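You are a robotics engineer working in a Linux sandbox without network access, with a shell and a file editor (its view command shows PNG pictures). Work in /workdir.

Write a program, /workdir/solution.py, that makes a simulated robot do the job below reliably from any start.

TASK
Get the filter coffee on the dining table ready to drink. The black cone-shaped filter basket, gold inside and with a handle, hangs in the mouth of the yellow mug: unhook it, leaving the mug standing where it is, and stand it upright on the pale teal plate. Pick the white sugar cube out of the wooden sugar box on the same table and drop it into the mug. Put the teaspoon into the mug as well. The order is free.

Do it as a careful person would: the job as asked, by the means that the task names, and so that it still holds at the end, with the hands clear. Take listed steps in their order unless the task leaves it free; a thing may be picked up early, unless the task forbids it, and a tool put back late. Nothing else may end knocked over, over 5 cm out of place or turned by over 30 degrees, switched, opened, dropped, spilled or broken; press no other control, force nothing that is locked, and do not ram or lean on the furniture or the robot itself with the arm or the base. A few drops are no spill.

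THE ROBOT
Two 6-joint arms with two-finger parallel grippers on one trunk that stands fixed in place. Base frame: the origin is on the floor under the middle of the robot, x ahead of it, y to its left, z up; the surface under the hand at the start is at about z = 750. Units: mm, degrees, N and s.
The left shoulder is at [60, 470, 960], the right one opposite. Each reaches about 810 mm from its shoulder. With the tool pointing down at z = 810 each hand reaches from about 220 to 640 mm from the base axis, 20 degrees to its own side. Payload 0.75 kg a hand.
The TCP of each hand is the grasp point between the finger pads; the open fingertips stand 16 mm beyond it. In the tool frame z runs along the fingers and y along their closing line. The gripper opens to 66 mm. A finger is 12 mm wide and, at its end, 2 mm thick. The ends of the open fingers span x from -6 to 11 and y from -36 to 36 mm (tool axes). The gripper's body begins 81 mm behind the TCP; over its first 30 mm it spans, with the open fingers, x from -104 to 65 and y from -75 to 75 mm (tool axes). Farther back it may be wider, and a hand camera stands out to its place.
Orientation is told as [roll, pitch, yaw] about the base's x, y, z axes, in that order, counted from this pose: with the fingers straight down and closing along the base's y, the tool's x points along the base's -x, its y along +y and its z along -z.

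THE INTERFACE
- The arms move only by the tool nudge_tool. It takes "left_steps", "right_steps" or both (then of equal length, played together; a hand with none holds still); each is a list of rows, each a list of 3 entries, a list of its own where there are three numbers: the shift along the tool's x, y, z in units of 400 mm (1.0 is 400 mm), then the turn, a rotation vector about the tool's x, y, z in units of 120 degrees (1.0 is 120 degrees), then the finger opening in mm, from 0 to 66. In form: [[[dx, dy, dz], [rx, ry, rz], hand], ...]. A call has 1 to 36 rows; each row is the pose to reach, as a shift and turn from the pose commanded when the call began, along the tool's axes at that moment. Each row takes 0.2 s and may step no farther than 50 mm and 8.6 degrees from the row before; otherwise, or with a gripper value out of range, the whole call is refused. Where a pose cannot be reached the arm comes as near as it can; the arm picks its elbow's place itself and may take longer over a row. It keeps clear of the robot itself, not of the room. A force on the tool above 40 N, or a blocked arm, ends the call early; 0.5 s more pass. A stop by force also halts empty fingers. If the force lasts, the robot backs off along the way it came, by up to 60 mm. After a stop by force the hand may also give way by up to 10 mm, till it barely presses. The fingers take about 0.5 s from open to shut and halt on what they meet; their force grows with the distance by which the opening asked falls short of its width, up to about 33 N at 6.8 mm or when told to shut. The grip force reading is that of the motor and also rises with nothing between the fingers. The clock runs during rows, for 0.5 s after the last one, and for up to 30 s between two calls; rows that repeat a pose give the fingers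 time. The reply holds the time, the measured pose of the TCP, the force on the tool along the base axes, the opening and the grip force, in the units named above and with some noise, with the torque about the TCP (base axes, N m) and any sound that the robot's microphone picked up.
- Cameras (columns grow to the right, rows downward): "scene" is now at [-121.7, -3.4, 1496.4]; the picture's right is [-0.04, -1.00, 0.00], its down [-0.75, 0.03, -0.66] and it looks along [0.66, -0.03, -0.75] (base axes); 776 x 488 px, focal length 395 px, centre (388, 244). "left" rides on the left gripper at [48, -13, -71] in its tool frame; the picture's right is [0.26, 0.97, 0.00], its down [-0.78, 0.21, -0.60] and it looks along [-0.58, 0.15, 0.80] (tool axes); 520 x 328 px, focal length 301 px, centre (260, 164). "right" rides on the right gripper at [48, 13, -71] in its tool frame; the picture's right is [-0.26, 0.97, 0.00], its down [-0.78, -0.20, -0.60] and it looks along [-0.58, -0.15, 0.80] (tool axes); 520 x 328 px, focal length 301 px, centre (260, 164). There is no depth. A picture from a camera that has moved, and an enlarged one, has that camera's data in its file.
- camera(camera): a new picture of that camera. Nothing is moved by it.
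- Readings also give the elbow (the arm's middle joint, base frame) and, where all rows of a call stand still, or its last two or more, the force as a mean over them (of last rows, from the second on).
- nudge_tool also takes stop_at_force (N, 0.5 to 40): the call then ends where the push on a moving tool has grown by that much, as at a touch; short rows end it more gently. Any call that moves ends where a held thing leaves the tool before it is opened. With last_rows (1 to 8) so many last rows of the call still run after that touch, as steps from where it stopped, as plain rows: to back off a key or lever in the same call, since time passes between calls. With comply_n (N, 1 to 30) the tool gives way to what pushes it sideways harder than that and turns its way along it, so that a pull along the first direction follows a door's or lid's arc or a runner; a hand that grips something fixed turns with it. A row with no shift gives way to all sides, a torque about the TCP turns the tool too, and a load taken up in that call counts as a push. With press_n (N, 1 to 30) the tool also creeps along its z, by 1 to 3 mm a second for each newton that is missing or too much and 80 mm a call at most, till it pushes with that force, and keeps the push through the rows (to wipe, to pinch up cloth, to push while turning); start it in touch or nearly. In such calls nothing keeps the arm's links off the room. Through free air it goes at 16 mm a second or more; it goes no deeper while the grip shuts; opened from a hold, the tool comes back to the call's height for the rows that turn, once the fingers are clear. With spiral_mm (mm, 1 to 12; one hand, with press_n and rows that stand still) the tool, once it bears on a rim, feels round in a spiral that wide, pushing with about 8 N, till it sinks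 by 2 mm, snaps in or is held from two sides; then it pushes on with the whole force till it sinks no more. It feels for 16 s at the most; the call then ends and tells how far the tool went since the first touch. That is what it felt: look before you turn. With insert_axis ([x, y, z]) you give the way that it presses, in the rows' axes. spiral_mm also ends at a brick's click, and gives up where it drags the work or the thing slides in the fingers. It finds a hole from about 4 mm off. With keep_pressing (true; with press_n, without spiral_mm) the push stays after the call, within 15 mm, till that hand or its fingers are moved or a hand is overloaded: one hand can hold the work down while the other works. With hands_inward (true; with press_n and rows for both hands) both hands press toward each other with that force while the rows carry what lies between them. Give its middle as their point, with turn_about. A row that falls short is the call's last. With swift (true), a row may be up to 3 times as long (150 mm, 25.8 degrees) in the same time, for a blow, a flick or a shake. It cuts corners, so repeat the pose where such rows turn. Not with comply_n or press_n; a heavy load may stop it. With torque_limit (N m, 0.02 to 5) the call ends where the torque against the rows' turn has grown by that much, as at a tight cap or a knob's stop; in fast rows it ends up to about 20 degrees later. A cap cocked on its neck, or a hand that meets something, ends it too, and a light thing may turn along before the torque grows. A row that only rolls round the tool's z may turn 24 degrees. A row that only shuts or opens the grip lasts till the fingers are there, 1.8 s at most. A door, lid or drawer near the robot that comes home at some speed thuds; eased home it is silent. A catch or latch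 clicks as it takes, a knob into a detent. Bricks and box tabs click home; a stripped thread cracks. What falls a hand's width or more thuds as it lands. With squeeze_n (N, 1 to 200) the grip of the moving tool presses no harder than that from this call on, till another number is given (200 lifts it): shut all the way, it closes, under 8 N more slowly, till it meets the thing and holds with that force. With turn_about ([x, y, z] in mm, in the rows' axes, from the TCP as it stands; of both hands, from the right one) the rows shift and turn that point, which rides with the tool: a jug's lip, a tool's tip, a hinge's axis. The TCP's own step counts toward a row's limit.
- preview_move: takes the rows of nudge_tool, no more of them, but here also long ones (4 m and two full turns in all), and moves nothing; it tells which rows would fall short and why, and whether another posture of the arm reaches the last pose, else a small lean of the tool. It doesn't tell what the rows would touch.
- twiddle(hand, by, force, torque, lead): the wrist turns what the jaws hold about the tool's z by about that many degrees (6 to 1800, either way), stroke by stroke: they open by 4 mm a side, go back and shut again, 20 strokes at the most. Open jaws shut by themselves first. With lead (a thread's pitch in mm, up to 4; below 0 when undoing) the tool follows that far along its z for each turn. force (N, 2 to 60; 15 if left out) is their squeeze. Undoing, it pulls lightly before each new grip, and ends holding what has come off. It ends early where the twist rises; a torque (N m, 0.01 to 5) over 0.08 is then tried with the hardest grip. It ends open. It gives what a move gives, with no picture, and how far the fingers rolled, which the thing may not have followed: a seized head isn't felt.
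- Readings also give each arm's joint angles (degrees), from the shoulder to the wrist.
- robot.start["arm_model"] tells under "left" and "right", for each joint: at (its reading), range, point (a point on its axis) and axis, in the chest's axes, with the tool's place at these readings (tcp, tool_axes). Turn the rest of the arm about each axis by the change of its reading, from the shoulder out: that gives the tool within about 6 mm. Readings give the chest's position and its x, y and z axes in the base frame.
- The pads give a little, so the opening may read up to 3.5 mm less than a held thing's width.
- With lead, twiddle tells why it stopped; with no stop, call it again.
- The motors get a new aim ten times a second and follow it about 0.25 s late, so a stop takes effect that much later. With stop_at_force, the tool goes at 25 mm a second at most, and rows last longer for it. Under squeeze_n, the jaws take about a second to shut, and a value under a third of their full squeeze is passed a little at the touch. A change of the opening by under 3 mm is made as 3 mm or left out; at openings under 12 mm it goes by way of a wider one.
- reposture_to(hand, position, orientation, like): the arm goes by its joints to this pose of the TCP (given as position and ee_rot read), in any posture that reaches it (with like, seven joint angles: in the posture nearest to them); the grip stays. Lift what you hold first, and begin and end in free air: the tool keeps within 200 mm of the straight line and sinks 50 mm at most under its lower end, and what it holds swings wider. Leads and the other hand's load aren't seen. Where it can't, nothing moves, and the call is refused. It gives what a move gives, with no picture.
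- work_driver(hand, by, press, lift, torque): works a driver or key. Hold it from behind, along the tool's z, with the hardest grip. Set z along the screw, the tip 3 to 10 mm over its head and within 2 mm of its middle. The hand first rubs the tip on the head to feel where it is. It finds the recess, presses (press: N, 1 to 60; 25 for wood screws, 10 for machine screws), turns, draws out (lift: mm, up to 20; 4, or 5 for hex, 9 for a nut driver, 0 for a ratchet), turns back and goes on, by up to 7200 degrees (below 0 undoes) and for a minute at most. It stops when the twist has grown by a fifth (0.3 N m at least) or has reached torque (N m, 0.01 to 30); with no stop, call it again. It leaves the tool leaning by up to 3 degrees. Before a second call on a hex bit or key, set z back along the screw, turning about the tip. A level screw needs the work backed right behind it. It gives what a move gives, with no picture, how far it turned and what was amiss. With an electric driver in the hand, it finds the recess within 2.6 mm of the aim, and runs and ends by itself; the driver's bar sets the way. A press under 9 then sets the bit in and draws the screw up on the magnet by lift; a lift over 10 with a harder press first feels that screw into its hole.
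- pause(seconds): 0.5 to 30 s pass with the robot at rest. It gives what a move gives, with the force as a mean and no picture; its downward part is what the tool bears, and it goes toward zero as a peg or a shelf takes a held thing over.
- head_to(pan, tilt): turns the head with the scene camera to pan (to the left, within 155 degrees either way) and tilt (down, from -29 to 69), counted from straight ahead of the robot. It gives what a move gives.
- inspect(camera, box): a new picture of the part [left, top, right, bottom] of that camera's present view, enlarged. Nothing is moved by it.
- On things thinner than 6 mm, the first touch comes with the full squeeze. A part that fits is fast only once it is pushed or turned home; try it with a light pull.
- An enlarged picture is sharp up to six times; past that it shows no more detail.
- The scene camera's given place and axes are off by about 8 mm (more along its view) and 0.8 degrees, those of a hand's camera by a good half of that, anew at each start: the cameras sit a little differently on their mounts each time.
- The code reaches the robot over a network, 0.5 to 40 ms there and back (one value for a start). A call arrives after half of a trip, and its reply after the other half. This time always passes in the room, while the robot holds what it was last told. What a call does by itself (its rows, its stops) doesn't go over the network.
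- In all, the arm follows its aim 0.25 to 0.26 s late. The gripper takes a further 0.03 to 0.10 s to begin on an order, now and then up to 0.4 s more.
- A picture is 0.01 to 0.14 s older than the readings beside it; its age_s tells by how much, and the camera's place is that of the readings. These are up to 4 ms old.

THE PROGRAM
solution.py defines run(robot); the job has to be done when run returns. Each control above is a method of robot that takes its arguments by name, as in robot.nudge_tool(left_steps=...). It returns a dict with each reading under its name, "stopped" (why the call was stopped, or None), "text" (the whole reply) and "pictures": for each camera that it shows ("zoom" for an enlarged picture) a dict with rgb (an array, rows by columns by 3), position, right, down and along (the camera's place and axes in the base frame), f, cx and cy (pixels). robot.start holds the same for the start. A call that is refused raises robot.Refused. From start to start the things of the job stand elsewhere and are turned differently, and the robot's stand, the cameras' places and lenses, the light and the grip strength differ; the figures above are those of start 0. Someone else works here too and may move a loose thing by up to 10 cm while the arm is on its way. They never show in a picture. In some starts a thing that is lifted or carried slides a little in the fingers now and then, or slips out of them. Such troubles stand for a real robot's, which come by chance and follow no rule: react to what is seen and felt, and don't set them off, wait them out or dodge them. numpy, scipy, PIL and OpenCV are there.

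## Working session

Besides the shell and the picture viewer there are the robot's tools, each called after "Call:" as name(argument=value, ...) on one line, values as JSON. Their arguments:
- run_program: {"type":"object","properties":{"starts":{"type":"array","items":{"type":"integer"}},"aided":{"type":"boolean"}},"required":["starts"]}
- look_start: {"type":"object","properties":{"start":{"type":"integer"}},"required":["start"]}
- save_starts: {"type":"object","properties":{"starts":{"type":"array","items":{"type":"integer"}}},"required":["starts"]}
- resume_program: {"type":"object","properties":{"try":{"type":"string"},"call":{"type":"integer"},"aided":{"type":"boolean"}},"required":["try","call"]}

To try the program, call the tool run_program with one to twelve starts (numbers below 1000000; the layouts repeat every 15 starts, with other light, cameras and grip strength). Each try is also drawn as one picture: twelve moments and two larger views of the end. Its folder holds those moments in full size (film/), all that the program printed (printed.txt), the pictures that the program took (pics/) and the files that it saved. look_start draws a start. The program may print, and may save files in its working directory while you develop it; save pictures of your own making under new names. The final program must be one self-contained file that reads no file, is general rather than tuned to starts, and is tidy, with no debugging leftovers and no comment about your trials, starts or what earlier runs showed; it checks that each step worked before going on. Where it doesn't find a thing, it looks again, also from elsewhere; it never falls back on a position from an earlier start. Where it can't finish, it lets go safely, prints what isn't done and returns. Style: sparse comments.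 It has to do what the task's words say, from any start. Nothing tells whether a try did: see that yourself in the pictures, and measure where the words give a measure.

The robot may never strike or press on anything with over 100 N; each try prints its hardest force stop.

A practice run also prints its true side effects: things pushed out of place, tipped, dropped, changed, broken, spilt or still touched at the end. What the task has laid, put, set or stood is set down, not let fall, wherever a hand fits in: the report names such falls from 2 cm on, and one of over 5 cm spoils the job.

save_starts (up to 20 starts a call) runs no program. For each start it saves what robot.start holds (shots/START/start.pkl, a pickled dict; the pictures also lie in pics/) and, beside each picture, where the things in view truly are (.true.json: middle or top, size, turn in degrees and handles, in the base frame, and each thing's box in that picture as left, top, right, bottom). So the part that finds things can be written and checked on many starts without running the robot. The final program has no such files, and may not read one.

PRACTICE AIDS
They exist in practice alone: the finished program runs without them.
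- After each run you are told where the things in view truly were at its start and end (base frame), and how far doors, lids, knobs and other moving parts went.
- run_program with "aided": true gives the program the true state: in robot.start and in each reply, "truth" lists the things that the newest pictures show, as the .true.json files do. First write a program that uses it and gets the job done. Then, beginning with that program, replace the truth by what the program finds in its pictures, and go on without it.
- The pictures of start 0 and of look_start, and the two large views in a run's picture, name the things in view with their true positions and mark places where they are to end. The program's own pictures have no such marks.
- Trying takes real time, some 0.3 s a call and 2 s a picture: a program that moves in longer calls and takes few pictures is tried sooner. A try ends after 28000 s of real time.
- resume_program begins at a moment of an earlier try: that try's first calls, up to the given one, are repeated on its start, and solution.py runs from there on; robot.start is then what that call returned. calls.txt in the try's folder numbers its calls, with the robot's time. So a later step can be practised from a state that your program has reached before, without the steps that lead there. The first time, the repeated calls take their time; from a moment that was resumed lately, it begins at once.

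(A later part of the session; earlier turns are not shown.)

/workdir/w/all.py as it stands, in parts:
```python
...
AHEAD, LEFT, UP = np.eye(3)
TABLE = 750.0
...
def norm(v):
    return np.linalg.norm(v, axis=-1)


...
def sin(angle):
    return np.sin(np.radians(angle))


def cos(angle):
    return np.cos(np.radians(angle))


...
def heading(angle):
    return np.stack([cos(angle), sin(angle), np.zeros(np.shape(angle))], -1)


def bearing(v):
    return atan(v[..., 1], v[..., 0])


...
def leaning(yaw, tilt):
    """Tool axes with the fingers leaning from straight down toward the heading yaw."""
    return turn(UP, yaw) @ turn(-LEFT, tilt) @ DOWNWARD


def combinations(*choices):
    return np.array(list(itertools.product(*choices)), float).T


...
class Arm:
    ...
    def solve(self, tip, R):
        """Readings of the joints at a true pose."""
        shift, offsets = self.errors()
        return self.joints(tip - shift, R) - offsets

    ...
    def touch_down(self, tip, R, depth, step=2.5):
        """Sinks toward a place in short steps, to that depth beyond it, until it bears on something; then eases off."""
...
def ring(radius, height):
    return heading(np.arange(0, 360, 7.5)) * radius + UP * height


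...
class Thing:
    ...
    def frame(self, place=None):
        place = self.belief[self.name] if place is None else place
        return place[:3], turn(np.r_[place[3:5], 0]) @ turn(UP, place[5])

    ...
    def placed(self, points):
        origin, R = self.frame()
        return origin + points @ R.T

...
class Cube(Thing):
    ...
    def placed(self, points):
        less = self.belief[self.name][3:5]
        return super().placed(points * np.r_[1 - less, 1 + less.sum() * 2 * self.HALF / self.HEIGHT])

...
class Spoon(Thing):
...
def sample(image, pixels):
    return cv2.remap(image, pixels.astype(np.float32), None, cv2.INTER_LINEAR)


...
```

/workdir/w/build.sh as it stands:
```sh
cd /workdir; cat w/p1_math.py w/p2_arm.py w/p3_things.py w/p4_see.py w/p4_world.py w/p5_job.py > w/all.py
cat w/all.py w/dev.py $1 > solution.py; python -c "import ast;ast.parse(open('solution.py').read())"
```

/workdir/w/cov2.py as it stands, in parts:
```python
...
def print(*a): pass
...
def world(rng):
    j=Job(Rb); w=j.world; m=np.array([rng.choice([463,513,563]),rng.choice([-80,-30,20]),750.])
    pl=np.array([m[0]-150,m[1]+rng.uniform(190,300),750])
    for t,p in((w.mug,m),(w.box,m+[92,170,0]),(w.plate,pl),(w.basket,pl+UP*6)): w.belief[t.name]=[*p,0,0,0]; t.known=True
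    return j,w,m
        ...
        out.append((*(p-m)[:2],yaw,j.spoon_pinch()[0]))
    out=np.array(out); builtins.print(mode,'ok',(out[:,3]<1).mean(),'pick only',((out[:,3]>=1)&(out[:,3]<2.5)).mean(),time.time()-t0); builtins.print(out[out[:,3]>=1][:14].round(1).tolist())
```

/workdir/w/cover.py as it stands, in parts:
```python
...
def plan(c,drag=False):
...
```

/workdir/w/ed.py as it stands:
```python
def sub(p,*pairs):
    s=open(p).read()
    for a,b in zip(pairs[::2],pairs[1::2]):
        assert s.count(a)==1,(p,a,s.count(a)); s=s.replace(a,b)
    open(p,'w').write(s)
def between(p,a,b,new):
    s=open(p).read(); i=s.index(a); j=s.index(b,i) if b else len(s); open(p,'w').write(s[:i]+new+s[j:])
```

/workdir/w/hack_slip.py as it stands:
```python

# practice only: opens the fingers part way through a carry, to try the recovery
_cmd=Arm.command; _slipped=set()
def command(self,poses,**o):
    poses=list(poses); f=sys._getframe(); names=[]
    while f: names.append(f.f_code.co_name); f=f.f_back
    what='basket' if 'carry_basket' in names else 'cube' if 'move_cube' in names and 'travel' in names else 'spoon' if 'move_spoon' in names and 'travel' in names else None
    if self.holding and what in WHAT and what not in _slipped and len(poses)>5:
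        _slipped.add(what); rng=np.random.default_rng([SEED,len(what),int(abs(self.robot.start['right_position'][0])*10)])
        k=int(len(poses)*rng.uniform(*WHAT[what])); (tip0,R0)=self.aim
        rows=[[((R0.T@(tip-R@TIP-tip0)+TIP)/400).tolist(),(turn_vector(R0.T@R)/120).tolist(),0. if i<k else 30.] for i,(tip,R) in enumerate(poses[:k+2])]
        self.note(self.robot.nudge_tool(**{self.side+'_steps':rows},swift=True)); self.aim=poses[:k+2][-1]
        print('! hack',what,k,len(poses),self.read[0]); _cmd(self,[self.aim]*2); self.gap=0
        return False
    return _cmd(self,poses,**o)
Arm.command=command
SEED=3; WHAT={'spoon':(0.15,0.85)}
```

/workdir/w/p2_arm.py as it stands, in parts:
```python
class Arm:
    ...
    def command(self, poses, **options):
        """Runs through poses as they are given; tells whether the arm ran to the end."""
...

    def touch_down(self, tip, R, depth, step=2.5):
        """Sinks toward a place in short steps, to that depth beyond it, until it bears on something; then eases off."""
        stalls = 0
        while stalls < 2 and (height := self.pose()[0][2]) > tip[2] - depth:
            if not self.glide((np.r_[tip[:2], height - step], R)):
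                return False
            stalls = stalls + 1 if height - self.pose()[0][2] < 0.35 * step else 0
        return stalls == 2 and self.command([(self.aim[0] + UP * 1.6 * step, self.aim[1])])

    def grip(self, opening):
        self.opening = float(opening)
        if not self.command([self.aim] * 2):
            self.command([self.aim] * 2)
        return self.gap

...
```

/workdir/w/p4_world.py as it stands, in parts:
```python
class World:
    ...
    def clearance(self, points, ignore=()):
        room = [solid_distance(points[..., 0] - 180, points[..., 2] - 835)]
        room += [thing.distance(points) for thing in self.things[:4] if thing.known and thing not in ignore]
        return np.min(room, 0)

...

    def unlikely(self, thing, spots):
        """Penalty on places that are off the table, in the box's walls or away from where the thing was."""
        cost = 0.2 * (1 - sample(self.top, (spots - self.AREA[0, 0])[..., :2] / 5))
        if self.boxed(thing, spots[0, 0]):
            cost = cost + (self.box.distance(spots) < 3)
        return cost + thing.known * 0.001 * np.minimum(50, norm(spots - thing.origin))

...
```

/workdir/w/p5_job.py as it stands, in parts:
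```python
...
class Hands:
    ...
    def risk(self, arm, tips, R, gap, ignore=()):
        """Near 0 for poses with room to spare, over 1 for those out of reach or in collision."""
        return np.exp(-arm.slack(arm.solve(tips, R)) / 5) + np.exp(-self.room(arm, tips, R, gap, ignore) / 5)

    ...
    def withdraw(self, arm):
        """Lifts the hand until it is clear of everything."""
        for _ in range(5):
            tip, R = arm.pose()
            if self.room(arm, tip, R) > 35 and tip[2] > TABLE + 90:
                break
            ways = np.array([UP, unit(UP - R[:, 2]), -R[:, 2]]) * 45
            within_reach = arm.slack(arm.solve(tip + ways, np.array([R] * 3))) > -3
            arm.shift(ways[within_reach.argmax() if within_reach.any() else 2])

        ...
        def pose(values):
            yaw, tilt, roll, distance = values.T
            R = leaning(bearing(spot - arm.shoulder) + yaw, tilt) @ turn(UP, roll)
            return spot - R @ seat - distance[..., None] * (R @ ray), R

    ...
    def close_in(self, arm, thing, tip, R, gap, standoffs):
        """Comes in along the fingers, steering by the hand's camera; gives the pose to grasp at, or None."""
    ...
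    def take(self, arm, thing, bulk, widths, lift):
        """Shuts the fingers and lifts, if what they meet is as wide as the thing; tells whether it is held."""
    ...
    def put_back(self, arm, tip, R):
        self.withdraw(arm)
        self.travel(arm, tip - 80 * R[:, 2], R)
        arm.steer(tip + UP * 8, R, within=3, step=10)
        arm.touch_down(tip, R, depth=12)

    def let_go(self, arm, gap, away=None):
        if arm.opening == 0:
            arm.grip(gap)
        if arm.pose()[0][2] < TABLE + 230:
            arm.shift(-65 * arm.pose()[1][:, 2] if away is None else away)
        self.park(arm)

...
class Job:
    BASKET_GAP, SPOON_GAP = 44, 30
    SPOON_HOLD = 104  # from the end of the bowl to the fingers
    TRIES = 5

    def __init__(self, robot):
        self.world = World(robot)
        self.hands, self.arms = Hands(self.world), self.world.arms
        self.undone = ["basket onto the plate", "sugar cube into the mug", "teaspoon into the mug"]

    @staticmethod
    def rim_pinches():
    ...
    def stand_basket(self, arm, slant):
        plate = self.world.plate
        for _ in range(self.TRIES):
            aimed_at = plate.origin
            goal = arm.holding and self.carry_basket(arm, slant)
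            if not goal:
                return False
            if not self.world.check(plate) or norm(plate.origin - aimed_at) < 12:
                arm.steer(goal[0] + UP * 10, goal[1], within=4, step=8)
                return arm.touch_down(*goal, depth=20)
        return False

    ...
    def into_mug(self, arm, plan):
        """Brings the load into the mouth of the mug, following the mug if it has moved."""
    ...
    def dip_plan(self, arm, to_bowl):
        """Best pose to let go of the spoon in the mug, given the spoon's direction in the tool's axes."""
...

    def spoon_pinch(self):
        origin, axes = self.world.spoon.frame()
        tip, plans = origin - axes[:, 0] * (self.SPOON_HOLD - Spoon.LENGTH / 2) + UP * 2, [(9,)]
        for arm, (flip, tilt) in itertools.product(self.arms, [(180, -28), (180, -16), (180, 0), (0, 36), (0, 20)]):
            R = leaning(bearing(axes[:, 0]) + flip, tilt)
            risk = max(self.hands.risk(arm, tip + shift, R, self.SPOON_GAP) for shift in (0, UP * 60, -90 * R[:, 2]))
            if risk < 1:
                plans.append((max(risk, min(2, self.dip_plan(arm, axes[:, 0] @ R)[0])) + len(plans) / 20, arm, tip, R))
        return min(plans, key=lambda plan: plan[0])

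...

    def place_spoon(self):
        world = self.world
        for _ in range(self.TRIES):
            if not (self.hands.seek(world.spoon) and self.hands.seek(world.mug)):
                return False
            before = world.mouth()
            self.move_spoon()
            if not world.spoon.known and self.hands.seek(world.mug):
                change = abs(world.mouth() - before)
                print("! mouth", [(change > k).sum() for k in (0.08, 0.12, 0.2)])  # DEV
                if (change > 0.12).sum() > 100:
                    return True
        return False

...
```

```bash
cd /workdir; cat > w/cov3.py <<'EOF'
import sys; sys.argv=['x']
exec(open('w/cov2.py').read().split("if __name__")[0])
rng=np.random.default_rng(1); t0=time.time(); n=0
cands=[(f,t) for f in (0,180) for t in range(-48,61,6)]
j,w,m=world(rng)
dips={}
for mm in ([463,-80],[563,20],[513,-30]):
  w.belief['mug']=[*mm,750,0,0,0]; w.belief['box']=[mm[0]+92,mm[1]+170,750,0,0,0]; w.belief['plate']=[mm[0]-150,mm[1]+250,750,0,0,0]; w.belief['basket']=[mm[0]-150,mm[1]+250,756,0,0,0]
  for arm in j.arms:
    builtins.print(mm,arm.side,[(f,t,round(float(min(9,j.dip_plan(arm,AHEAD@leaning(f,t))[0])),2)) for f,t in cands if (t>=-12 if f==0 else t<=12)])
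builtins.print(time.time()-t0)
while n<60:
    j,w,m=world(rng)
    p=m+[rng.uniform(-110,30),rng.uniform(-170,-50),0]; yaw=rng.uniform(0,360)
    w.belief['spoon']=[*p,0,0,yaw]; w.spoon.known=True
    if (norm((w.spoon.placed(np.r_[Spoon.BODY,np.linspace([-65,0,0],[65,0,0],12)])-m)[:,:2])<40).any(): continue
    n+=1
    if j.spoon_pinch()[0]<1: continue
    origin,axes=w.spoon.frame(); out=[]
    for hold in (104,116,85,62):
      tip=origin-axes[:,0]*(hold-65.5)+UP*2
      for arm in j.arms:
        ok=[]
        for f,t in cands:
            R=leaning(yaw+f,t); risk=max(j.hands.risk(arm,tip+s,R,30) for s in (0,UP*60,-90*R[:,2]))
            if risk<0.8: ok.append((f,t))
        if ok: out.append((hold,arm.side[0],[(f,min(t for g,t in ok if g==f),max(t for g,t in ok if g==f)) for f in (0,180) if any(g==f for g,t in ok)]))
    builtins.print((p-m)[:2].round(),round(yaw),out)
EOF
sh w/build.sh; timeout 550 python w/cov3.py
```

```text
[463, -80] left [(0, -12, 0.86), (0, -6, 0.29), (0, 0, 0.11), (0, 6, 0.05), (0, 12, 0.04), (0, 18, 0.03), (0, 24, 0.06), (0, 30, 0.05), (0, 36, 0.04), (0, 42, 0.02), (0, 48, 0.03), (0, 54, 0.03), (0, 60, 0.03), (180, -48, 0.03), (180, -42, 0.03), (180, -36, 0.05), (180, -30, 0.04), (180, -24, 0.03), (180, -18, 0.04), (180, -12, 0.04), (180, -6, 0.07), (180, 0, 0.2), (180, 6, 0.6), (180, 12, 1.02)]
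[463, -80] right [(0, -12, 0.46), (0, -6, 0.2), (0, 0, 0.1), (0, 6, 0.04), (0, 12, 0.03), (0, 18, 0.02), (0, 24, 0.03), (0, 30, 0.02), (0, 36, 0.02), (0, 42, 0.02), (0, 48, 0.02), (0, 54, 0.03), (0, 60, 0.02), (180, -48, 0.02), (180, -42, 0.02), (180, -36, 0.02), (180, -30, 0.02), (180, -24, 0.03), (180, -18, 0.03), (180, -12, 0.03), (180, -6, 0.04), (180, 0, 0.12), (180, 6, 0.58), (180, 12, 0.65)]
[563, 20] left [(0, -12, 0.47), (0, -6, 0.22), (0, 0, 0.1), (0, 6, 0.05), (0, 12, 0.03), (0, 18, 0.03), (0, 24, 0.06), (0, 30, 0.04), (0, 36, 0.04), (0, 42, 0.02), (0, 48, 0.03), (0, 54, 0.02), (0, 60, 0.03), (180, -48, 0.03), (180, -42, 0.03), (180, -36, 0.04), (180, -30, 0.04), (180, -24, 0.03), (180, -18, 0.04), (180, -12, 0.04), (180, -6, 0.05), (180, 0, 0.13), (180, 6, 0.59), (180, 12, 0.66)]
[563, 20] right [(0, -12, 1.05), (0, -6, 0.38), (0, 0, 0.15), (0, 6, 0.07), (0, 12, 0.09), (0, 18, 0.03), (0, 24, 0.06), (0, 30, 0.06), (0, 36, 0.04), (0, 42, 0.03), (0, 48, 0.03), (0, 54, 0.03), (0, 60, 0.03), (180, -48, 0.04), (180, -42, 0.03), (180, -36, 0.04), (180, -30, 0.07), (180, -24, 0.07), (180, -18, 0.03), (180, -12, 0.06), (180, -6, 0.09), (180, 0, 0.21), (180, 6, 0.62), (180, 12, 1.32)]
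[513, -30] left [(0, -12, 0.47), (0, -6, 0.22), (0, 0, 0.1), (0, 6, 0.05), (0, 12, 0.03), (0, 18, 0.03), (0, 24, 0.06), (0, 30, 0.05), (0, 36, 0.04), (0, 42, 0.02), (0, 48, 0.03), (0, 54, 0.02), (0, 60, 0.03), (180, -48, 0.03), (180, -42, 0.03), (180, -36, 0.04), (180, -30, 0.04), (180, -24, 0.03), (180, -18, 0.04), (180, -12, 0.04), (180, -6, 0.05), (180, 0, 0.13), (180, 6, 0.59), (180, 12, 0.66)]
[513, -30] right [(0, -12, 0.43), (0, -6, 0.18), (0, 0, 0.09), (0, 6, 0.04), (0, 12, 0.03), (0, 18, 0.02), (0, 24, 0.03), (0, 30, 0.02), (0, 36, 0.03), (0, 42, 0.02), (0, 48, 0.03), (0, 54, 0.02), (0, 60, 0.02), (180, -48, 0.03), (180, -42, 0.03), (180, -36, 0.04), (180, -30, 0.02), (180, -24, 0.03), (180, -18, 0.03), (180, -12, 0.03), (180, -6, 0.05), (180, 0, 0.13), (180, 6, 0.56), (180, 12, 0.63)]
5.382184743881226
[ 25. -83.] 195 [(62, 'r', [(180, 18, 18)])]
[  25. -152.] 174 [(104, 'r', [(0, -42, -18), (180, 18, 54)]), (116, 'r', [(0, -42, -18), (180, 18, 54)]), (85, 'r', [(0, -42, -12), (180, 12, 54)]), (62, 'r', [(0, -42, -6), (180, 6, 54)])]
[   6. -162.] 297 []
[   3. -129.] 196 [(104, 'r', [(0, -42, -24), (180, 24, 48)]), (116, 'r', [(0, -42, -24), (180, 30, 48)]), (85, 'r', [(0, -42, -18), (180, 18, 48)]), (62, 'r', [(0, -42, -12), (180, 12, 48)])]
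[ -46. -100.] 302 [(104, 'r', [(0, -42, -6), (180, 6, 54)]), (116, 'l', [(0, 24, 24)]), (116, 'r', [(0, -42, 24), (180, 12, 54)]), (85, 'r', [(0, -42, -6), (180, 6, 54)]), (62, 'r', [(0, -42, 6), (180, 0, 54)])]
[  1. -79.] 215 [(62, 'r', [(180, 24, 24)])]
[-89. -54.] 145 [(104, 'l', [(0, -36, -36), (180, 36, 36)]), (116, 'l', [(180, 42, 42)]), (85, 'l', [(0, -42, -30), (180, 30, 42)]), (62, 'l', [(0, -42, -24), (180, 24, 48)])]
[ 11. -82.] 217 [(62, 'r', [(180, 24, 30)])]
[ 24. -74.] 242 [(62, 'r', [(0, -30, -12), (180, 18, 30)])]
[-103. -145.] 50 [(104, 'r', [(0, -30, 12)]), (116, 'r', [(0, -30, 12)]), (85, 'r', [(0, -18, 18)]), (62, 'r', [(0, -12, 18)])]
[ -59. -163.] 230 [(104, 'r', [(0, -36, -6), (180, 6, 36)]), (116, 'r', [(0, -36, -6), (180, 6, 36)]), (85, 'r', [(0, -30, 0), (180, 0, 36)]), (62, 'r', [(0, -30, 6), (180, -6, 30)])]
[-70. -71.] 269 [(104, 'r', [(0, -42, -30), (180, 36, 48)]), (85, 'r', [(0, -42, -6), (180, 18, 48)]), (62, 'r', [(0, -42, 12), (180, -6, 54)])]
```

```bash
cd /workdir; cat > /tmp/e.py <<'EOF'
import sys; sys.path.insert(0,'w')
from ed import *
between('w/p5_job.py','    def spoon_pinch(self):','    def place_spoon(self):','''    def spoon_pinches(self, arm, origin, yaw, hold, flip, slant):
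        """Poses and risks of pinches across the spoon's handle, with the fingers slanting toward its bowl."""
        R = leaning(yaw + flip, slant * cos(flip))
        tips = origin + heading(yaw) * np.expand_dims(Spoon.LENGTH / 2 - hold, -1) + UP * 2
        return tips, R, np.max([self.hands.risk(arm, tips + shift, R, self.SPOON_GAP)
                                for shift in (0, UP * 60, -90 * R[..., 2])], 0)

    def spoon_plan(self, arm):
        """Cost and pose of the best pinch on the spoon; if it is unfit for dipping, a pose to lay it anew at."""
        origin, axes = self.world.spoon.frame()
        hold, flip, slant = grips = combinations((self.SPOON_HOLD, 85, 62), (0, 180), range(-42, 43, 6))
        tips, R, risks = self.spoon_pinches(arm, origin, bearing(axes[:, 0]), *grips)
        unfit = (hold < self.SPOON_HOLD) | (slant < 0)
        i = np.argmin(risks + unfit + abs(slant - 28) / 150 - flip / 1800)
        print("spoon plan", arm.side, risks[i], grips[:, i], arm.solve(tips[i], R[i]))  # DEV
        if unfit[i]:
            risk, handier = self.handier_place(arm, grips[:, i])
            return 0.9 + max(risks[i], risk), tips[i], R[i], handier
        risk = max(risks[i], self.dip_plan(arm, axes[:, 0] @ R[i])[0])
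        return risk + abs(slant[i] - 28) / 150, tips[i], R[i], None

    def handier_place(self, arm, grip):
        """Risk and pose of laying the held spoon on free table top so that it can be pinched for dipping."""
        world, (way, yaw) = self.world, combinations(range(0, 360, 20), range(0, 360, 20))
        spots = world.mug.origin + 170 * heading(way)
        tips, R, risks = self.spoon_pinches(arm, spots, yaw, *grip)
        risks += np.minimum(*(self.spoon_pinches(arm, spots, yaw, self.SPOON_HOLD, flip, 28)[2] for flip in (0, 180)))
        around = spots[:, None] + ring(Spoon.LENGTH / 2 + 15, 0)
        risks += (world.clearance(around).min(1) < 0) + 2 * (1 - world.on_top(around).min(1))
        i = risks.argmin()
        return risks[i], (tips[i], R[i])

    def move_spoon(self):
        spoon, hands = self.world.spoon, self.hands
        arm, cost, tip, R, handier = min(((arm, *self.spoon_plan(arm)) for arm in self.arms), key=lambda plan: plan[1])
        if cost > 2:
            return
        home = hands.close_in(arm, spoon, tip, R, self.SPOON_GAP, (90, 45, 18, 8))
        if home and arm.touch_down(*home, depth=12):
            to_bowl = spoon.frame()[1][:, 0] @ arm.pose()[1]
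            dipped = (hands.take(arm, spoon, Spoon.BODY, (3, 16), UP * 70) and not handier
                      and self.into_mug(arm, lambda: self.dip_plan(arm, to_bowl)))
            if dipped:
                arm.touch_down(*arm.pose(), depth=15, step=3.5)
            elif arm.holding:
                hands.put_back(arm, *(handier or home))
        hands.let_go(arm, 36, UP * 50)

''')
sub('w/p4_world.py','''    def unlikely(self, thing, spots):''','''    def on_top(self, spots):
        return sample(self.top, (spots - self.AREA[0, 0])[..., :2] / 5)

    def unlikely(self, thing, spots):''',
'''0.2 * (1 - sample(self.top, (spots - self.AREA[0, 0])[..., :2] / 5))''','''0.2 * (1 - self.on_top(spots))''')
sub('w/cov2.py','j.spoon_pinch()[0]','min(j.spoon_plan(a)[0] for a in j.arms)',"(out[:,3]<1).mean(),'pick only',((out[:,3]>=1)&(out[:,3]<2.5)).mean()","(out[:,3]<0.9).mean(),'relay',((out[:,3]>=0.9)&(out[:,3]<2)).mean()","out[out[:,3]>=1]","out[out[:,3]>=0.9]")
EOF
python /tmp/e.py; sh w/build.sh; timeout 550 python w/cov2.py 100
```

```text
moved ok 0.99 relay 0.0 13.031139373779297
[[18.4, -141.5, 109.2, 54.6]]
fell ok 0.66 relay 0.33 25.4529230594635
[[-38.9, -98.7, 260.1, 1.1], [-7.7, -101.8, 324.0, 0.9], [-72.1, -89.2, 204.5, 0.9], [-51.6, -123.7, 220.0, 0.9], [15.4, -114.8, 271.8, 1.0], [-90.9, -90.4, 270.0, 0.9], [-60.2, -60.2, 270.6, 1.5], [2.9, -115.9, 315.7, 1.2], [-79.2, -100.8, 286.3, 1.1], [10.5, -63.2, 183.6, 5.3], [-49.0, -52.1, 154.3, 1.7], [-9.4, -122.2, 179.6, 1.0], [-60.2, -81.7, 213.3, 1.0], [-98.3, -91.0, 258.0, 0.9]]
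```

```bash
cd /workdir; mkdir -p w/old/v5; cp w/p*.py w/old/v5/; sh w/build.sh w/hack_slip.py
```

```text
(no output)
```

Call:
run_program(starts=[0,1,3,6,10,11,12,14], aided=true)

```text
start 0: the program ran to its end; ended at 169 s after 138 calls; force stops 0; side effects: none; picture: runs/018_start0/film.png
truly, at the start (base frame, mm): filter basket middle [474.0, -30.0, 882.0], turned 0.0 degrees; teal plate middle [328.0, 269.0, 758.0], turned -30.0 degrees; sugar cube middle [540.0, 140.0, 762.0], turned 0.0 degrees; yellow mug middle [475.0, -30.0, 796.0], turned 0.0 degrees; teaspoon middle [390.0, -180.0, 753.0], turned 90.0 degrees; wooden sugar box middle [555.0, 140.0, 777.0], turned 0.0 degrees
truly, at the end (base frame, mm): filter basket middle [335.0, 288.0, 796.0], turned 70.0 degrees; teal plate middle [328.0, 269.0, 758.0], turned -30.0 degrees; sugar cube middle [467.0, -21.0, 764.0], turned -75.0 degrees; yellow mug middle [475.0, -30.0, 796.0], turned 0.0 degrees; teaspoon middle [461.0, -23.0, 809.0], turned -79.0 degrees
  #99 !! None ['heard: thud']
! hack spoon 7 34 [ 421.7 -170.6  910.2]
! mouth [np.int64(0), np.int64(0), np.int64(0)]
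! mouth [np.int64(1549), np.int64(870), np.int64(505)]
Done.
cpu 18

start 1: the program ran to its end; ended at 168 s after 133 calls; force stops 0; side effects: none; picture: runs/018_start1/film.png
truly, at the start (base frame, mm): filter basket middle [524.0, -30.0, 882.0], turned 0.0 degrees; teal plate middle [399.0, 262.0, 758.0], turned 176.0 degrees; sugar cube middle [590.0, 140.0, 762.0], turned 0.0 degrees; yellow mug middle [525.0, -30.0, 796.0], turned 0.0 degrees; teaspoon middle [440.0, -180.0, 753.0], turned 90.0 degrees; wooden sugar box middle [605.0, 140.0, 777.0], turned 0.0 degrees
truly, at the end (base frame, mm): filter basket middle [409.0, 273.0, 796.0], turned 61.0 degrees; teal plate middle [399.0, 262.0, 758.0], turned 176.0 degrees; yellow mug middle [525.0, -30.0, 796.0], turned 0.0 degrees; teaspoon middle [518.0, -51.0, 816.0], turned 99.0 degrees
! hack spoon 10 23 [ 507.7 -139.7  965.6]
! mouth [np.int64(0), np.int64(0), np.int64(0)]
! mouth [np.int64(1726), np.int64(1073), np.int64(571)]
Done.
cpu 18

start 3: the program ran to its end; ended at 210 s after 172 calls; force stops 0; side effects: none; picture: runs/018_start3/film.png
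truly, at the start (base frame, mm): filter basket middle [524.0, 20.0, 882.0], turned 0.0 degrees; teal plate middle [340.0, 212.0, 758.0], turned 174.0 degrees; sugar cube middle [590.0, 190.0, 762.0], turned 0.0 degrees; yellow mug middle [525.0, 20.0, 796.0], turned 0.0 degrees; teaspoon middle [440.0, -130.0, 753.0], turned 90.0 degrees; wooden sugar box middle [605.0, 190.0, 777.0], turned 0.0 degrees
truly, at the end (base frame, mm): filter basket middle [351.0, 203.0, 796.0], turned -31.0 degrees; teal plate middle [340.0, 212.0, 758.0], turned 174.0 degrees; yellow mug middle [526.0, 20.0, 796.0], turned 0.0 degrees; teaspoon middle [518.0, 20.0, 809.0], turned -166.0 degrees
! hack spoon 13 35 [478.5 -97.  946.7]
! mouth [np.int64(0), np.int64(0), np.int64(0)]
! mouth [np.int64(2726), np.int64(2269), np.int64(1506)]
Done.
cpu 20

start 6: the program ran to its end; ended at 191 s after 147 calls; force stops 0; side effects: none; picture: runs/018_start6/film.png
truly, at the start (base frame, mm): filter basket middle [474.0, -80.0, 882.0], turned 0.0 degrees; teal plate middle [313.0, 134.0, 758.0], turned -30.0 degrees; sugar cube middle [540.0, 90.0, 762.0], turned 0.0 degrees; yellow mug middle [475.0, -80.0, 796.0], turned 0.0 degrees; teaspoon middle [390.0, -230.0, 753.0], turned 90.0 degrees; wooden sugar box middle [555.0, 90.0, 777.0], turned 0.0 degrees
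truly, at the end (base frame, mm): filter basket middle [322.0, 155.0, 796.0], turned 62.0 degrees; teal plate middle [313.0, 134.0, 758.0], turned -30.0 degrees; sugar cube middle [471.0, -68.0, 762.0], turned -34.0 degrees; yellow mug middle [475.0, -80.0, 796.0], turned 0.0 degrees; teaspoon middle [459.0, -73.0, 809.0], turned -82.0 degrees
  #103 !! None ['heard: thud']
! hack spoon 14 35 [ 425.2 -128.6  946.9]
! mouth [np.int64(0), np.int64(0), np.int64(0)]
! mouth [np.int64(1284), np.int64(690), np.int64(455)]
Done.
cpu 19

start 10: the program ran to its end; ended at 249 s after 194 calls; force stops 0; side effects: none; picture: runs/018_start10/film.png
truly, at the start (base frame, mm): filter basket middle [574.0, -30.0, 882.0], turned 0.0 degrees; teal plate middle [418.0, 157.0, 758.0], turned -87.0 degrees; sugar cube middle [640.0, 140.0, 762.0], turned 0.0 degrees; yellow mug middle [575.0, -30.0, 796.0], turned 0.0 degrees; teaspoon middle [490.0, -180.0, 753.0], turned 90.0 degrees
truly, at the end (base frame, mm): filter basket middle [430.0, 142.0, 796.0], turned -51.0 degrees; teal plate middle [418.0, 157.0, 758.0], turned -87.0 degrees; sugar cube middle [577.0, -29.0, 762.0], turned -48.0 degrees; yellow mug middle [575.0, -30.0, 796.0], turned 0.0 degrees; teaspoon middle [430.0, -136.0, 753.0], turned -40.0 degrees
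  #104 !! None ['heard: thud']
! hack spoon 12 34 [ 489.9 -127.5  939.2]
! mouth [np.int64(0), np.int64(0), np.int64(0)]
! mouth [np.int64(0), np.int64(0), np.int64(0)]
  #188 !! stopped in row 6 (right hand): the held thing left the tool; the commanded pose is now the measured one []
! mouth [np.int64(0), np.int64(0), np.int64(0)]
Not done: teaspoon into the mug
cpu 25

start 11: the program ran to its end; ended at 166 s after 135 calls; force stops 0; side effects: none; picture: runs/018_start11/film.png
truly, at the start (base frame, mm): filter basket middle [574.0, 20.0, 882.0], turned 0.0 degrees; teal plate middle [426.0, 305.0, 758.0], turned -89.0 degrees; sugar cube middle [640.0, 190.0, 762.0], turned 0.0 degrees; yellow mug middle [575.0, 20.0, 796.0], turned 0.0 degrees; teaspoon middle [490.0, -130.0, 753.0], turned 90.0 degrees
truly, at the end (base frame, mm): filter basket middle [434.0, 319.0, 796.0], turned 60.0 degrees; teal plate middle [426.0, 305.0, 758.0], turned -89.0 degrees; yellow mug middle [575.0, 20.0, 796.0], turned 0.0 degrees; teaspoon middle [559.0, 28.0, 809.0], turned -52.0 degrees
  #92 !! None ['heard: thud']
! hack spoon 11 25 [ 532.8 -134.2  951.9]
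! mouth [np.int64(0), np.int64(0), np.int64(0)]
! mouth [np.int64(1752), np.int64(896), np.int64(218)]
Done.
cpu 18

start 12: the program ran to its end; ended at 214 s after 175 calls; force stops 0; side effects: none; picture: runs/018_start12/film.png
truly, at the start (base frame, mm): filter basket middle [524.0, -30.0, 882.0], turned 0.0 degrees; teal plate middle [348.0, 175.0, 758.0], turned 68.0 degrees; sugar cube middle [590.0, 140.0, 762.0], turned 0.0 degrees; yellow mug middle [525.0, -30.0, 796.0], turned 0.0 degrees; teaspoon middle [440.0, -180.0, 753.0], turned 90.0 degrees
truly, at the end (base frame, mm): filter basket middle [353.0, 153.0, 796.0], turned -50.0 degrees; teal plate middle [348.0, 175.0, 758.0], turned 68.0 degrees; yellow mug middle [525.0, -30.0, 796.0], turned 0.0 degrees; teaspoon middle [517.0, -30.0, 809.0], turned -174.0 degrees
  #104 !! stopped in row 9 (right hand): the held thing left the tool; the commanded pose is now the measured one []
! mouth [np.int64(0), np.int64(0), np.int64(0)]
! hack spoon 7 23 [ 483.2 -200.6  931.2]
! mouth [np.int64(0), np.int64(0), np.int64(0)]
! mouth [np.int64(2744), np.int64(2115), np.int64(1590)]
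Done.
cpu 24

start 14: the program ran to its end; ended at 210 s after 165 calls; force stops 0; side effects: none; picture: runs/018_start14/film.png
truly, at the start (base frame, mm): filter basket middle [524.0, 20.0, 882.0], turned 0.0 degrees; teal plate middle [341.0, 232.0, 758.0], turned -94.0 degrees; sugar cube middle [590.0, 190.0, 762.0], turned 0.0 degrees; yellow mug middle [525.0, 20.0, 796.0], turned 0.0 degrees; teaspoon middle [440.0, -130.0, 753.0], turned 90.0 degrees; wooden sugar box middle [605.0, 190.0, 777.0], turned 0.0 degrees
truly, at the end (base frame, mm): filter basket middle [352.0, 240.0, 796.0], turned 31.0 degrees; teal plate middle [341.0, 232.0, 758.0], turned -94.0 degrees; yellow mug middle [525.0, 20.0, 796.0], turned 0.0 degrees; teaspoon middle [511.0, 13.0, 808.0], turned 99.0 degrees
  #91 !! None ['heard: thud']
! hack spoon 18 35 [489.8 -66.9 961.5]
! mouth [np.int64(0), np.int64(0), np.int64(0)]
! mouth [np.int64(0), np.int64(0), np.int64(0)]
! mouth [np.int64(1171), np.int64(648), np.int64(441)]
Done.
cpu 22
```

```bash
cd /workdir; grep -n "spoon plan" runs/018_start10/trace.txt; sed -n '/hack spoon/,$p' runs/018_start10/trace.txt | cut -c1-200 | head -190
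```

```text
124:spoon plan left 54.62247739534772 [104. 180.  30.] [-62.7  -1.4  -0.   17.4 114.   32.1]
125:spoon plan right 0.026427012963897035 [104. 180.  30.] [ 19.1  38.6 -83.8  42.9  42.8  75.3]
141:spoon plan left 9.028634739505938 [ 62.   0. -42.] [ -53.3    0.    -9.4  -27.9   47.2 -131.9]
142:spoon plan right 0.027687470766294537 [104. 180.  30.] [ 23.7  42.  -91.1  46.4  40.4  70. ]
185:spoon plan left 0.2333377391748923 [ 62. 180. -42.] [-62.4  13.8 -36.9  47.3  46.6 -76.6]
186:spoon plan right 0.22884113016613164 [ 62. 180. -30.] [ 54.8  25.4 -55.5 -36.1  52.   81.8]
240:spoon plan left 0.06570174371428134 [104. 180.  30.] [-64.1  15.6 -35.9  19.2  42.3 147.3]
241:spoon plan right 0.024319559162723745 [104. 180.  30.] [ 59.2  30.8 -66.9 -34.4  63.4 -66.6]
266:spoon plan left 0.06405193657664272 [104. 180.  30.] [-64.1  15.7 -36.1  19.1  42.1 147.4]
267:spoon plan right 0.02445535215876846 [104. 180.  30.] [ 59.   30.6 -66.7 -34.3  63.8 -66.3]
! hack spoon 12 34 [ 489.9 -127.5  939.2]
  #105 t131.8 r 2 [ 491.3 -127.3  940.2] [46.2, 8.5, -9.0] F [-15.2, -5.7, -0.8] gap 0.0 command follow travel
  #106 t132.9 r 2 [ 491.1 -126.4  940.8] [46.5, 8.5, -8.8] F [-13.6, -4.6, 0.3] gap 35.9 command grip let_go
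  #107 t134.7 r 6 [ 491.2 -127.6  982.9] [46.0, 9.2, -9.2] F [0.5, 0.7, -8.4] gap 35.9 command follow glide
  #108 t137.8 r 13 [ 332.8 -400.3 1077.2] [0.0, 0.1, 3.4] F [12.6, 4.5, 6.8] gap 35.9 command follow travel
  #109 inspect scene None
     SEE 109 scene mug ok sc 0.47 seen 1.00 bo 0.79 sur 0 [561.9 -30.4 750.1  -0.   -0.3  10.1] [6.5 4.4 0.  0.2 0.2 0.2]
  #110 inspect scene None
! mouth [np.int64(0), np.int64(0), np.int64(0)]
  #111 inspect scene None
  #112 inspect scene None
     SEE 112 scene spoon ok sc 0.50 seen 0.97 bo 0.88 sur 0 [477.3 -57.5 750.    0.    0.1 169.6] [ 6.2  4.5 -0.1  0.2  0.1  0.2]
  #113 inspect scene None
     SEE 113 scene mug ok sc 0.46 seen 1.00 bo 0.83 sur 0 [561.9 -30.4 750.1  -0.   -0.4  10.2] [6.6 4.4 0.1 0.2 0.2 0.2]
  #114 inspect scene None
spoon plan left 0.2333377391748923 [ 62. 180. -42.] [-62.4  13.8 -36.9  47.3  46.6 -76.6]
spoon plan right 0.22884113016613164 [ 62. 180. -30.] [ 54.8  25.4 -55.5 -36.1  52.   81.8]
  #115 t146.0 r 18 [416.5 -42.6 826.6] [-2.3, -30.5, -5.8] F [-9.1, -15.2, 2.5] gap 30.0 command follow travel
  #116 inspect right None
     SEE 116 right spoon ok sc 0.47 seen 0.81 bo 0.93 sur 0 [477.2 -57.4 750.    0.    0.1 169.5] [-0.9 -3.3 -1.   1.  -0.1  3.2]
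  #117 t147.6 r 5 [452.  -46.2 792.6] [-2.6, -30.7, -5.9] F [-11.1, -16.2, 4.6] gap 30.0 command follow glide
  #118 inspect right None
     SEE 118 right spoon ok sc 0.42 seen 0.77 bo 0.90 sur 0 [477.1 -57.5 750.    0.    0.1 169.4] [-0.9 -3.4 -1.5  1.  -0.1  3.2]
  #119 t148.8 r 3 [466.2 -50.5 769.9] [-2.5, -30.6, -5.9] F [-11.6, -15.3, 5.4] gap 30.0 command follow glide
  #120 inspect right None
     SEE 120 right spoon ok sc 0.42 seen 0.80 bo 0.91 sur 0 [477.1 -57.7 750.    0.    0.2 169.4] [-0.8 -3.5 -2.2  0.9 -0.1  3.3]
  #121 t149.8 r 2 [471.7 -49.2 762.3] [-2.2, -30.8, -5.9] F [-6.7, -8.1, 5.5] gap 30.0 command follow glide
  #122 t150.8 r 2 [470.8 -51.3 760.2] [-2.6, -30.4, -5.6] F [12.3, 17.0, -7.6] gap 30.0 command follow glide
  #123 t151.8 r 2 [469.7 -52.6 758.8] [-2.8, -30.2, -5.5] F [7.1, 12.5, -8.0] gap 30.0 command follow glide
  #124 t152.8 r 2 [471.3 -52.2 761.5] [-2.5, -30.5, -6.0] F [-0.4, -0.7, -7.7] gap 30.0 command follow glide
  #125 t153.7 r 2 [474.5 -51.9 760. ] [-2.4, -30.3, -5.7] F [-12.7, -15.7, 6.1] gap 30.0 command follow glide
  #126 t154.6 r 2 [475.  -51.5 757.1] [-2.1, -30.4, -6.2] F [-11.9, -16.9, 4.9] gap 30.0 command follow glide
  #127 t155.5 r 2 [475.7 -52.1 756.3] [-2.4, -30.6, -6.0] F [-11.8, -17.4, 4.2] gap 30.0 command follow glide
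  #128 t156.4 r 2 [475.9 -52.  756.3] [-2.3, -30.6, -6.0] F [-3.1, -3.4, 7.6] gap 30.0 command follow glide
  #129 t157.4 r 2 [476.  -51.9 756.2] [-2.4, -31.1, -6.0] F [4.4, 9.1, 9.8] gap 30.0 command follow glide
  #130 t158.1 r 1 [476.  -52.  756.2] [-2.4, -31.2, -5.8] F [9.4, 14.0, 6.5] gap 30.0 command touch_down move_spoon
  #131 t159.2 r 2 [475.5 -51.  756.2] [-2.4, -31.2, -5.5] F [7.4, 11.0, 5.4] gap 6.6 command grip take
  #132 t161.5 r 9 [472.7 -53.8 820.4] [-3.1, -30.4, -5.4] F [1.3, 0.6, -8.7] gap 6.6 command follow glide
      * teaspoon [475.0, -57.0, 818.0] yaw 169.0 tilt 1 [814.0, 822.0]
  #133 t163.1 r 5 [472.5 -53.2 867.2] [-2.9, -30.3, -5.6] F [1.1, 1.2, -8.7] gap 6.6 command follow glide
      * teaspoon [475.0, -56.0, 864.0] yaw 169.0 tilt 1 [860.0, 868.0]
  #134 t164.6 r 5 [472.2 -54.3 910.5] [-3.0, -30.3, -5.6] F [-0.6, -0.9, -8.9] gap 6.6 command follow glide
      * teaspoon [474.0, -56.0, 908.0] yaw 170.0 tilt 1 [904.0, 912.0]
  #135 t171.1 r 30 [ 465.3 -162.   826.3] [-2.2, -29.3, 144.5] F [2.2, 1.8, 4.2] gap 6.6 command follow travel
      * teaspoon [464.0, -161.0, 828.0] yaw -41.0 tilt 1 [824.0, 832.0]
  #136 t173.4 r 9 [ 435.7 -138.2  760.9] [-1.2, -29.6, 144.1] F [4.5, 1.3, 4.3] gap 6.6 command follow glide
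      * teaspoon [435.0, -137.0, 762.0] yaw -41.0 tilt 0 [759.0, 766.0]
  #137 t174.3 r 2 [ 434.2 -137.7  758.4] [-1.4, -29.5, 144.4] F [17.3, 10.3, -5.5] gap 6.6 command follow glide
      * teaspoon [433.0, -137.0, 760.0] yaw -41.0 tilt 0 [756.0, 763.0]
  #138 t175.3 r 2 [ 430.9 -139.8  752.2] [-1.3, -29.5, 144.3] F [11.3, 6.8, 2.5] gap 6.6 command follow glide
      * teaspoon [430.0, -139.0, 754.0] yaw -41.0 tilt 0 [750.0, 757.0]
  #139 t176.2 r 2 [ 434.2 -138.5  752.4] [-1.6, -29.3, 144.6] F [-17.9, -10.8, 4.4] gap 6.6 command follow glide
      * teaspoon [433.0, -138.0, 754.0] yaw -41.0 tilt 1 [750.0, 758.0]
  #140 t177.1 r 2 [ 435.5 -137.8  752.1] [-1.7, -29.2, 144.8] F [-19.0, -10.1, 7.1] gap 6.6 command follow glide
      * teaspoon [435.0, -137.0, 754.0] yaw -40.0 tilt 1 [750.0, 757.0]
  #141 t177.8 r 1 [ 435.4 -138.1  752.2] [-1.6, -29.2, 144.7] F [-11.1, -5.9, 2.7] gap 6.6 command touch_down put_back
  #142 t178.9 r 2 [ 437.1 -136.6  752.7] [-2.1, -29.2, 144.5] F [1.9, 2.2, 2.0] gap 35.1 command grip let_go
  #143 t180.7 r 6 [ 434.9 -139.9  797.8] [-0.8, -29.2, 143.6] F [-1.4, -0.8, -8.5] gap 35.5 command follow glide
  #144 t182.2 r 5 [ 435.6 -139.8  842.9] [-0.8, -29.2, 143.7] F [-1.2, -0.2, -9.3] gap 35.5 command follow glide
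  #145 t188.1 r 27 [ 331.7 -397.1 1081. ] [0.0, 0.3, 3.6] F [12.8, 4.1, 5.6] gap 35.5 command follow travel
  #146 inspect scene None
     SEE 146 scene mug ok sc 0.46 seen 1.00 bo 0.81 sur 0 [561.8 -30.5 750.1  -0.   -0.4   9.6] [6.8 4.5 0.3 0.2 0.2 0.2]
  #147 inspect scene None
! mouth [np.int64(0), np.int64(0), np.int64(0)]
  #148 inspect scene None
  #149 inspect scene None
     SEE 149 scene spoon ok sc 0.49 seen 1.00 bo 0.91 sur 0 [ 433.8 -137.3  750.    -0.    -0.   320.1] [6.9 4.4 0.3 0.2 0.2 0.2]
  #150 inspect scene None
     SEE 150 scene mug ok sc 0.46 seen 1.00 bo 0.82 sur 0 [561.7 -30.5 750.1  -0.   -0.5   9. ] [7.1 4.3 0.5 0.2 0.2 0.2]
  #151 inspect scene None
spoon plan left 0.06570174371428134 [104. 180.  30.] [-64.1  15.6 -35.9  19.2  42.3 147.3]
spoon plan right 0.024319559162723745 [104. 180.  30.] [ 59.2  30.8 -66.9 -34.4  63.4 -66.6]
  #152 t198.4 r 27 [383.  -89.6 845.5] [1.4, 30.5, 143.8] F [-8.3, -16.3, 1.4] gap 29.6 command follow travel
  #153 inspect right None
     SEE 153 right spoon ok sc 0.24 seen 0.43 bo 1.00 sur 2 [ 433.9 -137.5  750.    -0.    -0.   319.9] [-1.4 -1.8 -1.7  0.8 -0.3  3.1]
  #154 t200.0 r 5 [392.3 -91.9 796.3] [1.3, 30.7, 144.4] F [0.2, 4.8, 4.3] gap 29.6 command follow glide
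  #155 inspect right None
     SEE 155 right spoon ok sc 0.21 seen 0.37 bo 1.00 sur 1 [ 433.9 -137.   750.    -0.    -0.   319.7] [-1.1 -2.6 -1.7  0.8 -0.4  3.1]
  #156 t201.3 r 3 [ 399.5 -103.6  770.1] [2.5, 30.9, 144.1] F [0.8, 3.7, 4.7] gap 29.6 command follow glide
  #157 inspect right None
     SEE 157 right spoon ok sc 0.22 seen 0.39 bo 1.00 sur 0 [ 433.8 -136.9  750.    -0.    -0.   319.6] [-1.  -2.6 -1.4  0.8 -0.4  3.1]
  #158 t202.3 r 2 [ 404.6 -107.8  758.5] [2.3, 30.6, 144.1] F [2.5, 6.4, 3.2] gap 29.6 command follow glide
  #159 t203.2 r 2 [ 404.1 -107.1  760.7] [2.3, 30.8, 143.7] F [-0.7, -2.5, -7.7] gap 29.6 command follow glide
  #160 t204.2 r 2 [ 406.5 -106.7  759.9] [1.7, 30.9, 143.8] F [0.3, 0.2, 2.1] gap 29.6 command follow glide
  #161 t205.1 r 2 [ 407.4 -108.7  759.2] [1.8, 30.7, 143.3] F [-0.3, 0.9, 2.6] gap 29.6 command follow glide
  #162 t205.8 r 1 [ 406.8 -109.5  759. ] [2.1, 30.6, 143.5] F [2.3, 3.4, -0.1] gap 29.6 command touch_down move_spoon
  #163 t206.9 r 2 [ 406.4 -110.5  759.1] [2.5, 30.7, 143.6] F [-1.1, -2.9, -1.3] gap 0.0 command grip take
  #164 t208.0 r 2 [ 406.1 -110.6  758.9] [2.5, 30.6, 143.6] F [0.8, 2.1, 0.6] gap 28.1 command grip take
  #165 t209.8 r 6 [ 407.6 -111.2  807.6] [2.5, 30.9, 143.4] F [1.5, 1.3, -8.4] gap 28.1 command follow glide
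  #166 t211.3 r 5 [ 407.4 -111.5  851.8] [2.6, 30.9, 143.5] F [-1.2, -1.2, -8.7] gap 28.1 command follow glide
  #167 t217.2 r 27 [ 333.  -399.6 1080.3] [-0.2, 0.2, 3.7] F [12.8, 3.8, 5.2] gap 28.1 command follow travel
  #168 inspect scene None
     SEE 168 scene spoon ok sc 0.50 seen 1.00 bo 0.89 sur 1 [ 433.6 -137.2  750.    -0.    -0.   320. ] [7.3 4.6 0.7 0.2 0.2 0.2]
  #169 inspect scene None
     SEE 169 scene mug ok sc 0.46 seen 1.00 bo 0.86 sur 0 [561.7 -30.4 750.1  -0.   -0.5   8.7] [7.6 4.6 0.9 0.2 0.2 0.2]
  #170 inspect scene None
spoon plan left 0.06405193657664272 [104. 180.  30.] [-64.1  15.7 -36.1  19.1  42.1 147.4]
spoon plan right 0.02445535215876846 [104. 180.  30.] [ 59.   30.6 -66.7 -34.3  63.8 -66.3]
  #171 t223.8 r 27 [385.3 -90.  846.4] [1.4, 30.4, 143.1] F [-6.5, -14.3, 2.8] gap 30.8 command follow travel
  #172 inspect right None
     SEE 172 right spoon ok sc 0.25 seen 0.45 bo 0.99 sur 1 [ 433.6 -137.2  750.    -0.    -0.   319.9] [-1.5 -2.6 -1.3  0.7 -0.5  2.9]
  #173 t225.5 r 5 [389.8 -93.8 796. ] [1.8, 30.8, 144.0] F [-1.6, -2.6, 4.1] gap 30.8 command follow glide
  #174 inspect right None
     SEE 174 right spoon ok sc 0.20 seen 0.37 bo 1.00 sur 1 [ 433.5 -136.8  750.    -0.    -0.   319.8] [-1.  -3.1 -1.3  0.8 -0.5  2.9]
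  #175 t226.7 r 3 [ 400.2 -103.4  769.7] [2.1, 30.7, 144.3] F [1.6, 4.6, 4.9] gap 30.8 command follow glide
  #176 inspect right None
     SEE 176 right spoon ok sc 0.21 seen 0.39 bo 0.98 sur 0 [ 433.5 -136.8  750.    -0.    -0.   319.8] [-1.  -3.1 -1.4  0.8 -0.5  2.9]
  #177 t227.7 r 2 [ 403.9 -107.4  760.6] [2.5, 30.9, 143.8] F [-7.1, -9.4, 4.3] gap 30.8 command follow glide
  #178 t228.6 r 2 [ 404.8 -107.4  760.8] [2.3, 31.1, 143.7] F [7.2, 11.3, -8.3] gap 30.8 command follow glide
  #179 t229.6 r 2 [ 407.5 -107.   760.6] [1.5, 30.8, 143.4] F [10.0, 18.4, -8.6] gap 30.8 command follow glide
  #180 t230.5 r 2 [ 407.2 -108.5  759. ] [1.8, 30.7, 143.6] F [-2.4, -1.5, 2.2] gap 30.8 command follow glide
  #181 t231.4 r 2 [ 408.  -107.9  759.2] [1.7, 30.8, 143.6] F [-9.4, -15.4, 4.4] gap 30.8 command follow glide
  #182 t232.3 r 2 [ 407.4 -108.1  757.6] [2.5, 30.7, 144.1] F [-8.8, -11.7, 5.0] gap 30.8 command follow glide
  #183 t233.2 r 2 [ 407.5 -107.8  756. ] [2.2, 30.7, 143.9] F [2.2, 4.9, 5.5] gap 30.8 command follow glide
  #184 t234.2 r 2 [ 407.6 -107.7  755.6] [2.0, 30.7, 143.6] F [-1.4, 1.7, 7.5] gap 30.4 command follow glide
  #185 t235.1 r 2 [ 408.1 -107.1  755.6] [1.6, 31.2, 143.9] F [5.5, 13.6, 10.6] gap 31.2 command follow glide
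  #186 t235.8 r 1 [ 408.  -107.3  755.6] [1.6, 31.2, 143.9] F [6.2, 16.3, 7.7] gap 30.8 command touch_down move_spoon
  #187 t236.9 r 2 [ 407.2 -108.2  755.6] [1.7, 31.2, 144.2] F [0.1, 4.4, 8.2] gap 10.5 command grip take
  #188 t239.1 r 9 [ 406.2 -110.4  802. ] [2.3, 31.0, 144.1] F [-1.4, -4.5, 0.1] gap 0.0 command follow glide
  #188 !! stopped in row 6 (right hand): the held thing left the tool; the commanded pose is now the measured one []
      * teaspoon [430.0, -136.0, 753.0] yaw -40.0 tilt 0 [750.0, 757.0]
  #189 t240.2 r 2 [ 406.4 -110.4  802.2] [2.3, 31.1, 144.1] F [-2.5, -4.1, -0.6] gap 35.9 command grip let_go
  #190 t241.9 r 6 [ 406.1 -111.5  850.3] [2.5, 31.0, 144.1] F [-0.5, -0.7, -8.1] gap 35.9 command follow glide
  #191 t247.8 r 27 [ 331.8 -399.9 1080.8] [0.0, 0.4, 3.3] F [10.4, 3.4, 4.2] gap 35.9 command follow travel
  #193 inspect scene None
     SEE 193 scene mug ok sc 0.46 seen 1.00 bo 0.87 sur 0 [561.7 -30.3 750.2  -0.   -0.6   8.9] [7.9 4.7 1.1 0.2 0.3 0.2]
  #194 inspect scene None
! mouth [np.int64(0), np.int64(0), np.int64(0)]
Not done: teaspoon into the mug
cpu 25
```

```bash
cd /workdir; cat > /tmp/e.py <<'EOF'
import sys; sys.path.insert(0,'w')
from ed import *
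between('w/p2_arm.py','    def touch_down(','    def grip(','''    def touch_down(self, lowest, step=2.5):
        """Sinks in short steps, to that height at the most, until it bears on something; then eases off."""
        stalls = 0
        seq = []  # DEV
        while stalls < 2 and (height := self.pose()[0][2]) > lowest:
            if not self.shift(-step * UP):
                return False
            stalls = stalls + 1 if height - self.pose()[0][2] < 0.35 * step else 0
            seq.append(height - self.pose()[0][2])  # DEV
        print("touch", sys._getframe(1).f_code.co_name, round(self.pose()[0][2] - lowest, 1), np.array(seq))  # DEV
        return stalls == 2 and self.command([(self.aim[0] + UP * 1.6 * step, self.aim[1])])

''')
sub('w/p5_job.py','arm.touch_down(tip, R, depth=12)','arm.touch_down(tip[2] - 12)',
'''                tip, R = arm.pose()
                if arm.holding:
                    arm.touch_down(np.r_[tip[:2], TABLE], R, depth=0, step=6)''','''                if arm.holding:
                    arm.touch_down(TABLE, step=6)''',
'arm.touch_down(*goal, depth=20)','arm.touch_down(goal[0][2] - 20)',
'arm.touch_down(*home, depth=12)','arm.touch_down(TABLE - 10)',
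'arm.touch_down(*arm.pose(), depth=15, step=3.5)','arm.touch_down(arm.pose()[0][2] - 15, step=3.5)',
'TRIES = 5','TRIES = 8',
'SPOON_HOLD = 104 ','SPOON_HOLD = 104 ',
"np.expand_dims(Spoon.LENGTH / 2 - hold, -1) + UP * 2","np.expand_dims(Spoon.LENGTH / 2 - hold + 8 * sin(slant), -1) + UP * 2")
EOF
python /tmp/e.py; sh w/build.sh; grep -n touch_down w/p*.py
```

```text
w/p2_arm.py:124:    def touch_down(self, lowest, step=2.5):
w/p5_job.py:157:        arm.touch_down(tip[2] - 12)
w/p5_job.py:171:                    arm.touch_down(TABLE, step=6)
w/p5_job.py:228:                return arm.touch_down(goal[0][2] - 20)
w/p5_job.py:403:        if home and arm.touch_down(TABLE - 10):
w/p5_job.py:408:                arm.touch_down(arm.pose()[0][2] - 15, step=3.5)
```

```bash
cd /workdir; cat > /tmp/e.py <<'EOF'
import sys; sys.path.insert(0,'w')
from ed import *
sub('w/p5_job.py',"np.expand_dims(Spoon.LENGTH / 2 - hold + 8 * sin(slant), -1) + UP * 2","np.expand_dims(Spoon.LENGTH / 2 - hold, -1) + UP * 9",
"for shift in (0, UP * 60, -90 * R[..., 2])], 0)\n\n    def spoon_plan","for shift in (-7 * UP, UP * 55, -80 * R[..., 2])], 0)\n\n    def spoon_plan",
'"""Poses and risks of pinches across the spoon\'s handle, with the fingers slanting toward its bowl."""','"""Poses just over the spoon\'s handle, with the fingers slanting toward its bowl, and their risks."""',
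"(90, 45, 18, 8)","(80, 40, 10, 0)",
"arm.touch_down(tip[2] - 12)","arm.touch_down(tip[2] - 18)")
EOF
python /tmp/e.py; sh w/build.sh
```

```text
(no output)
```

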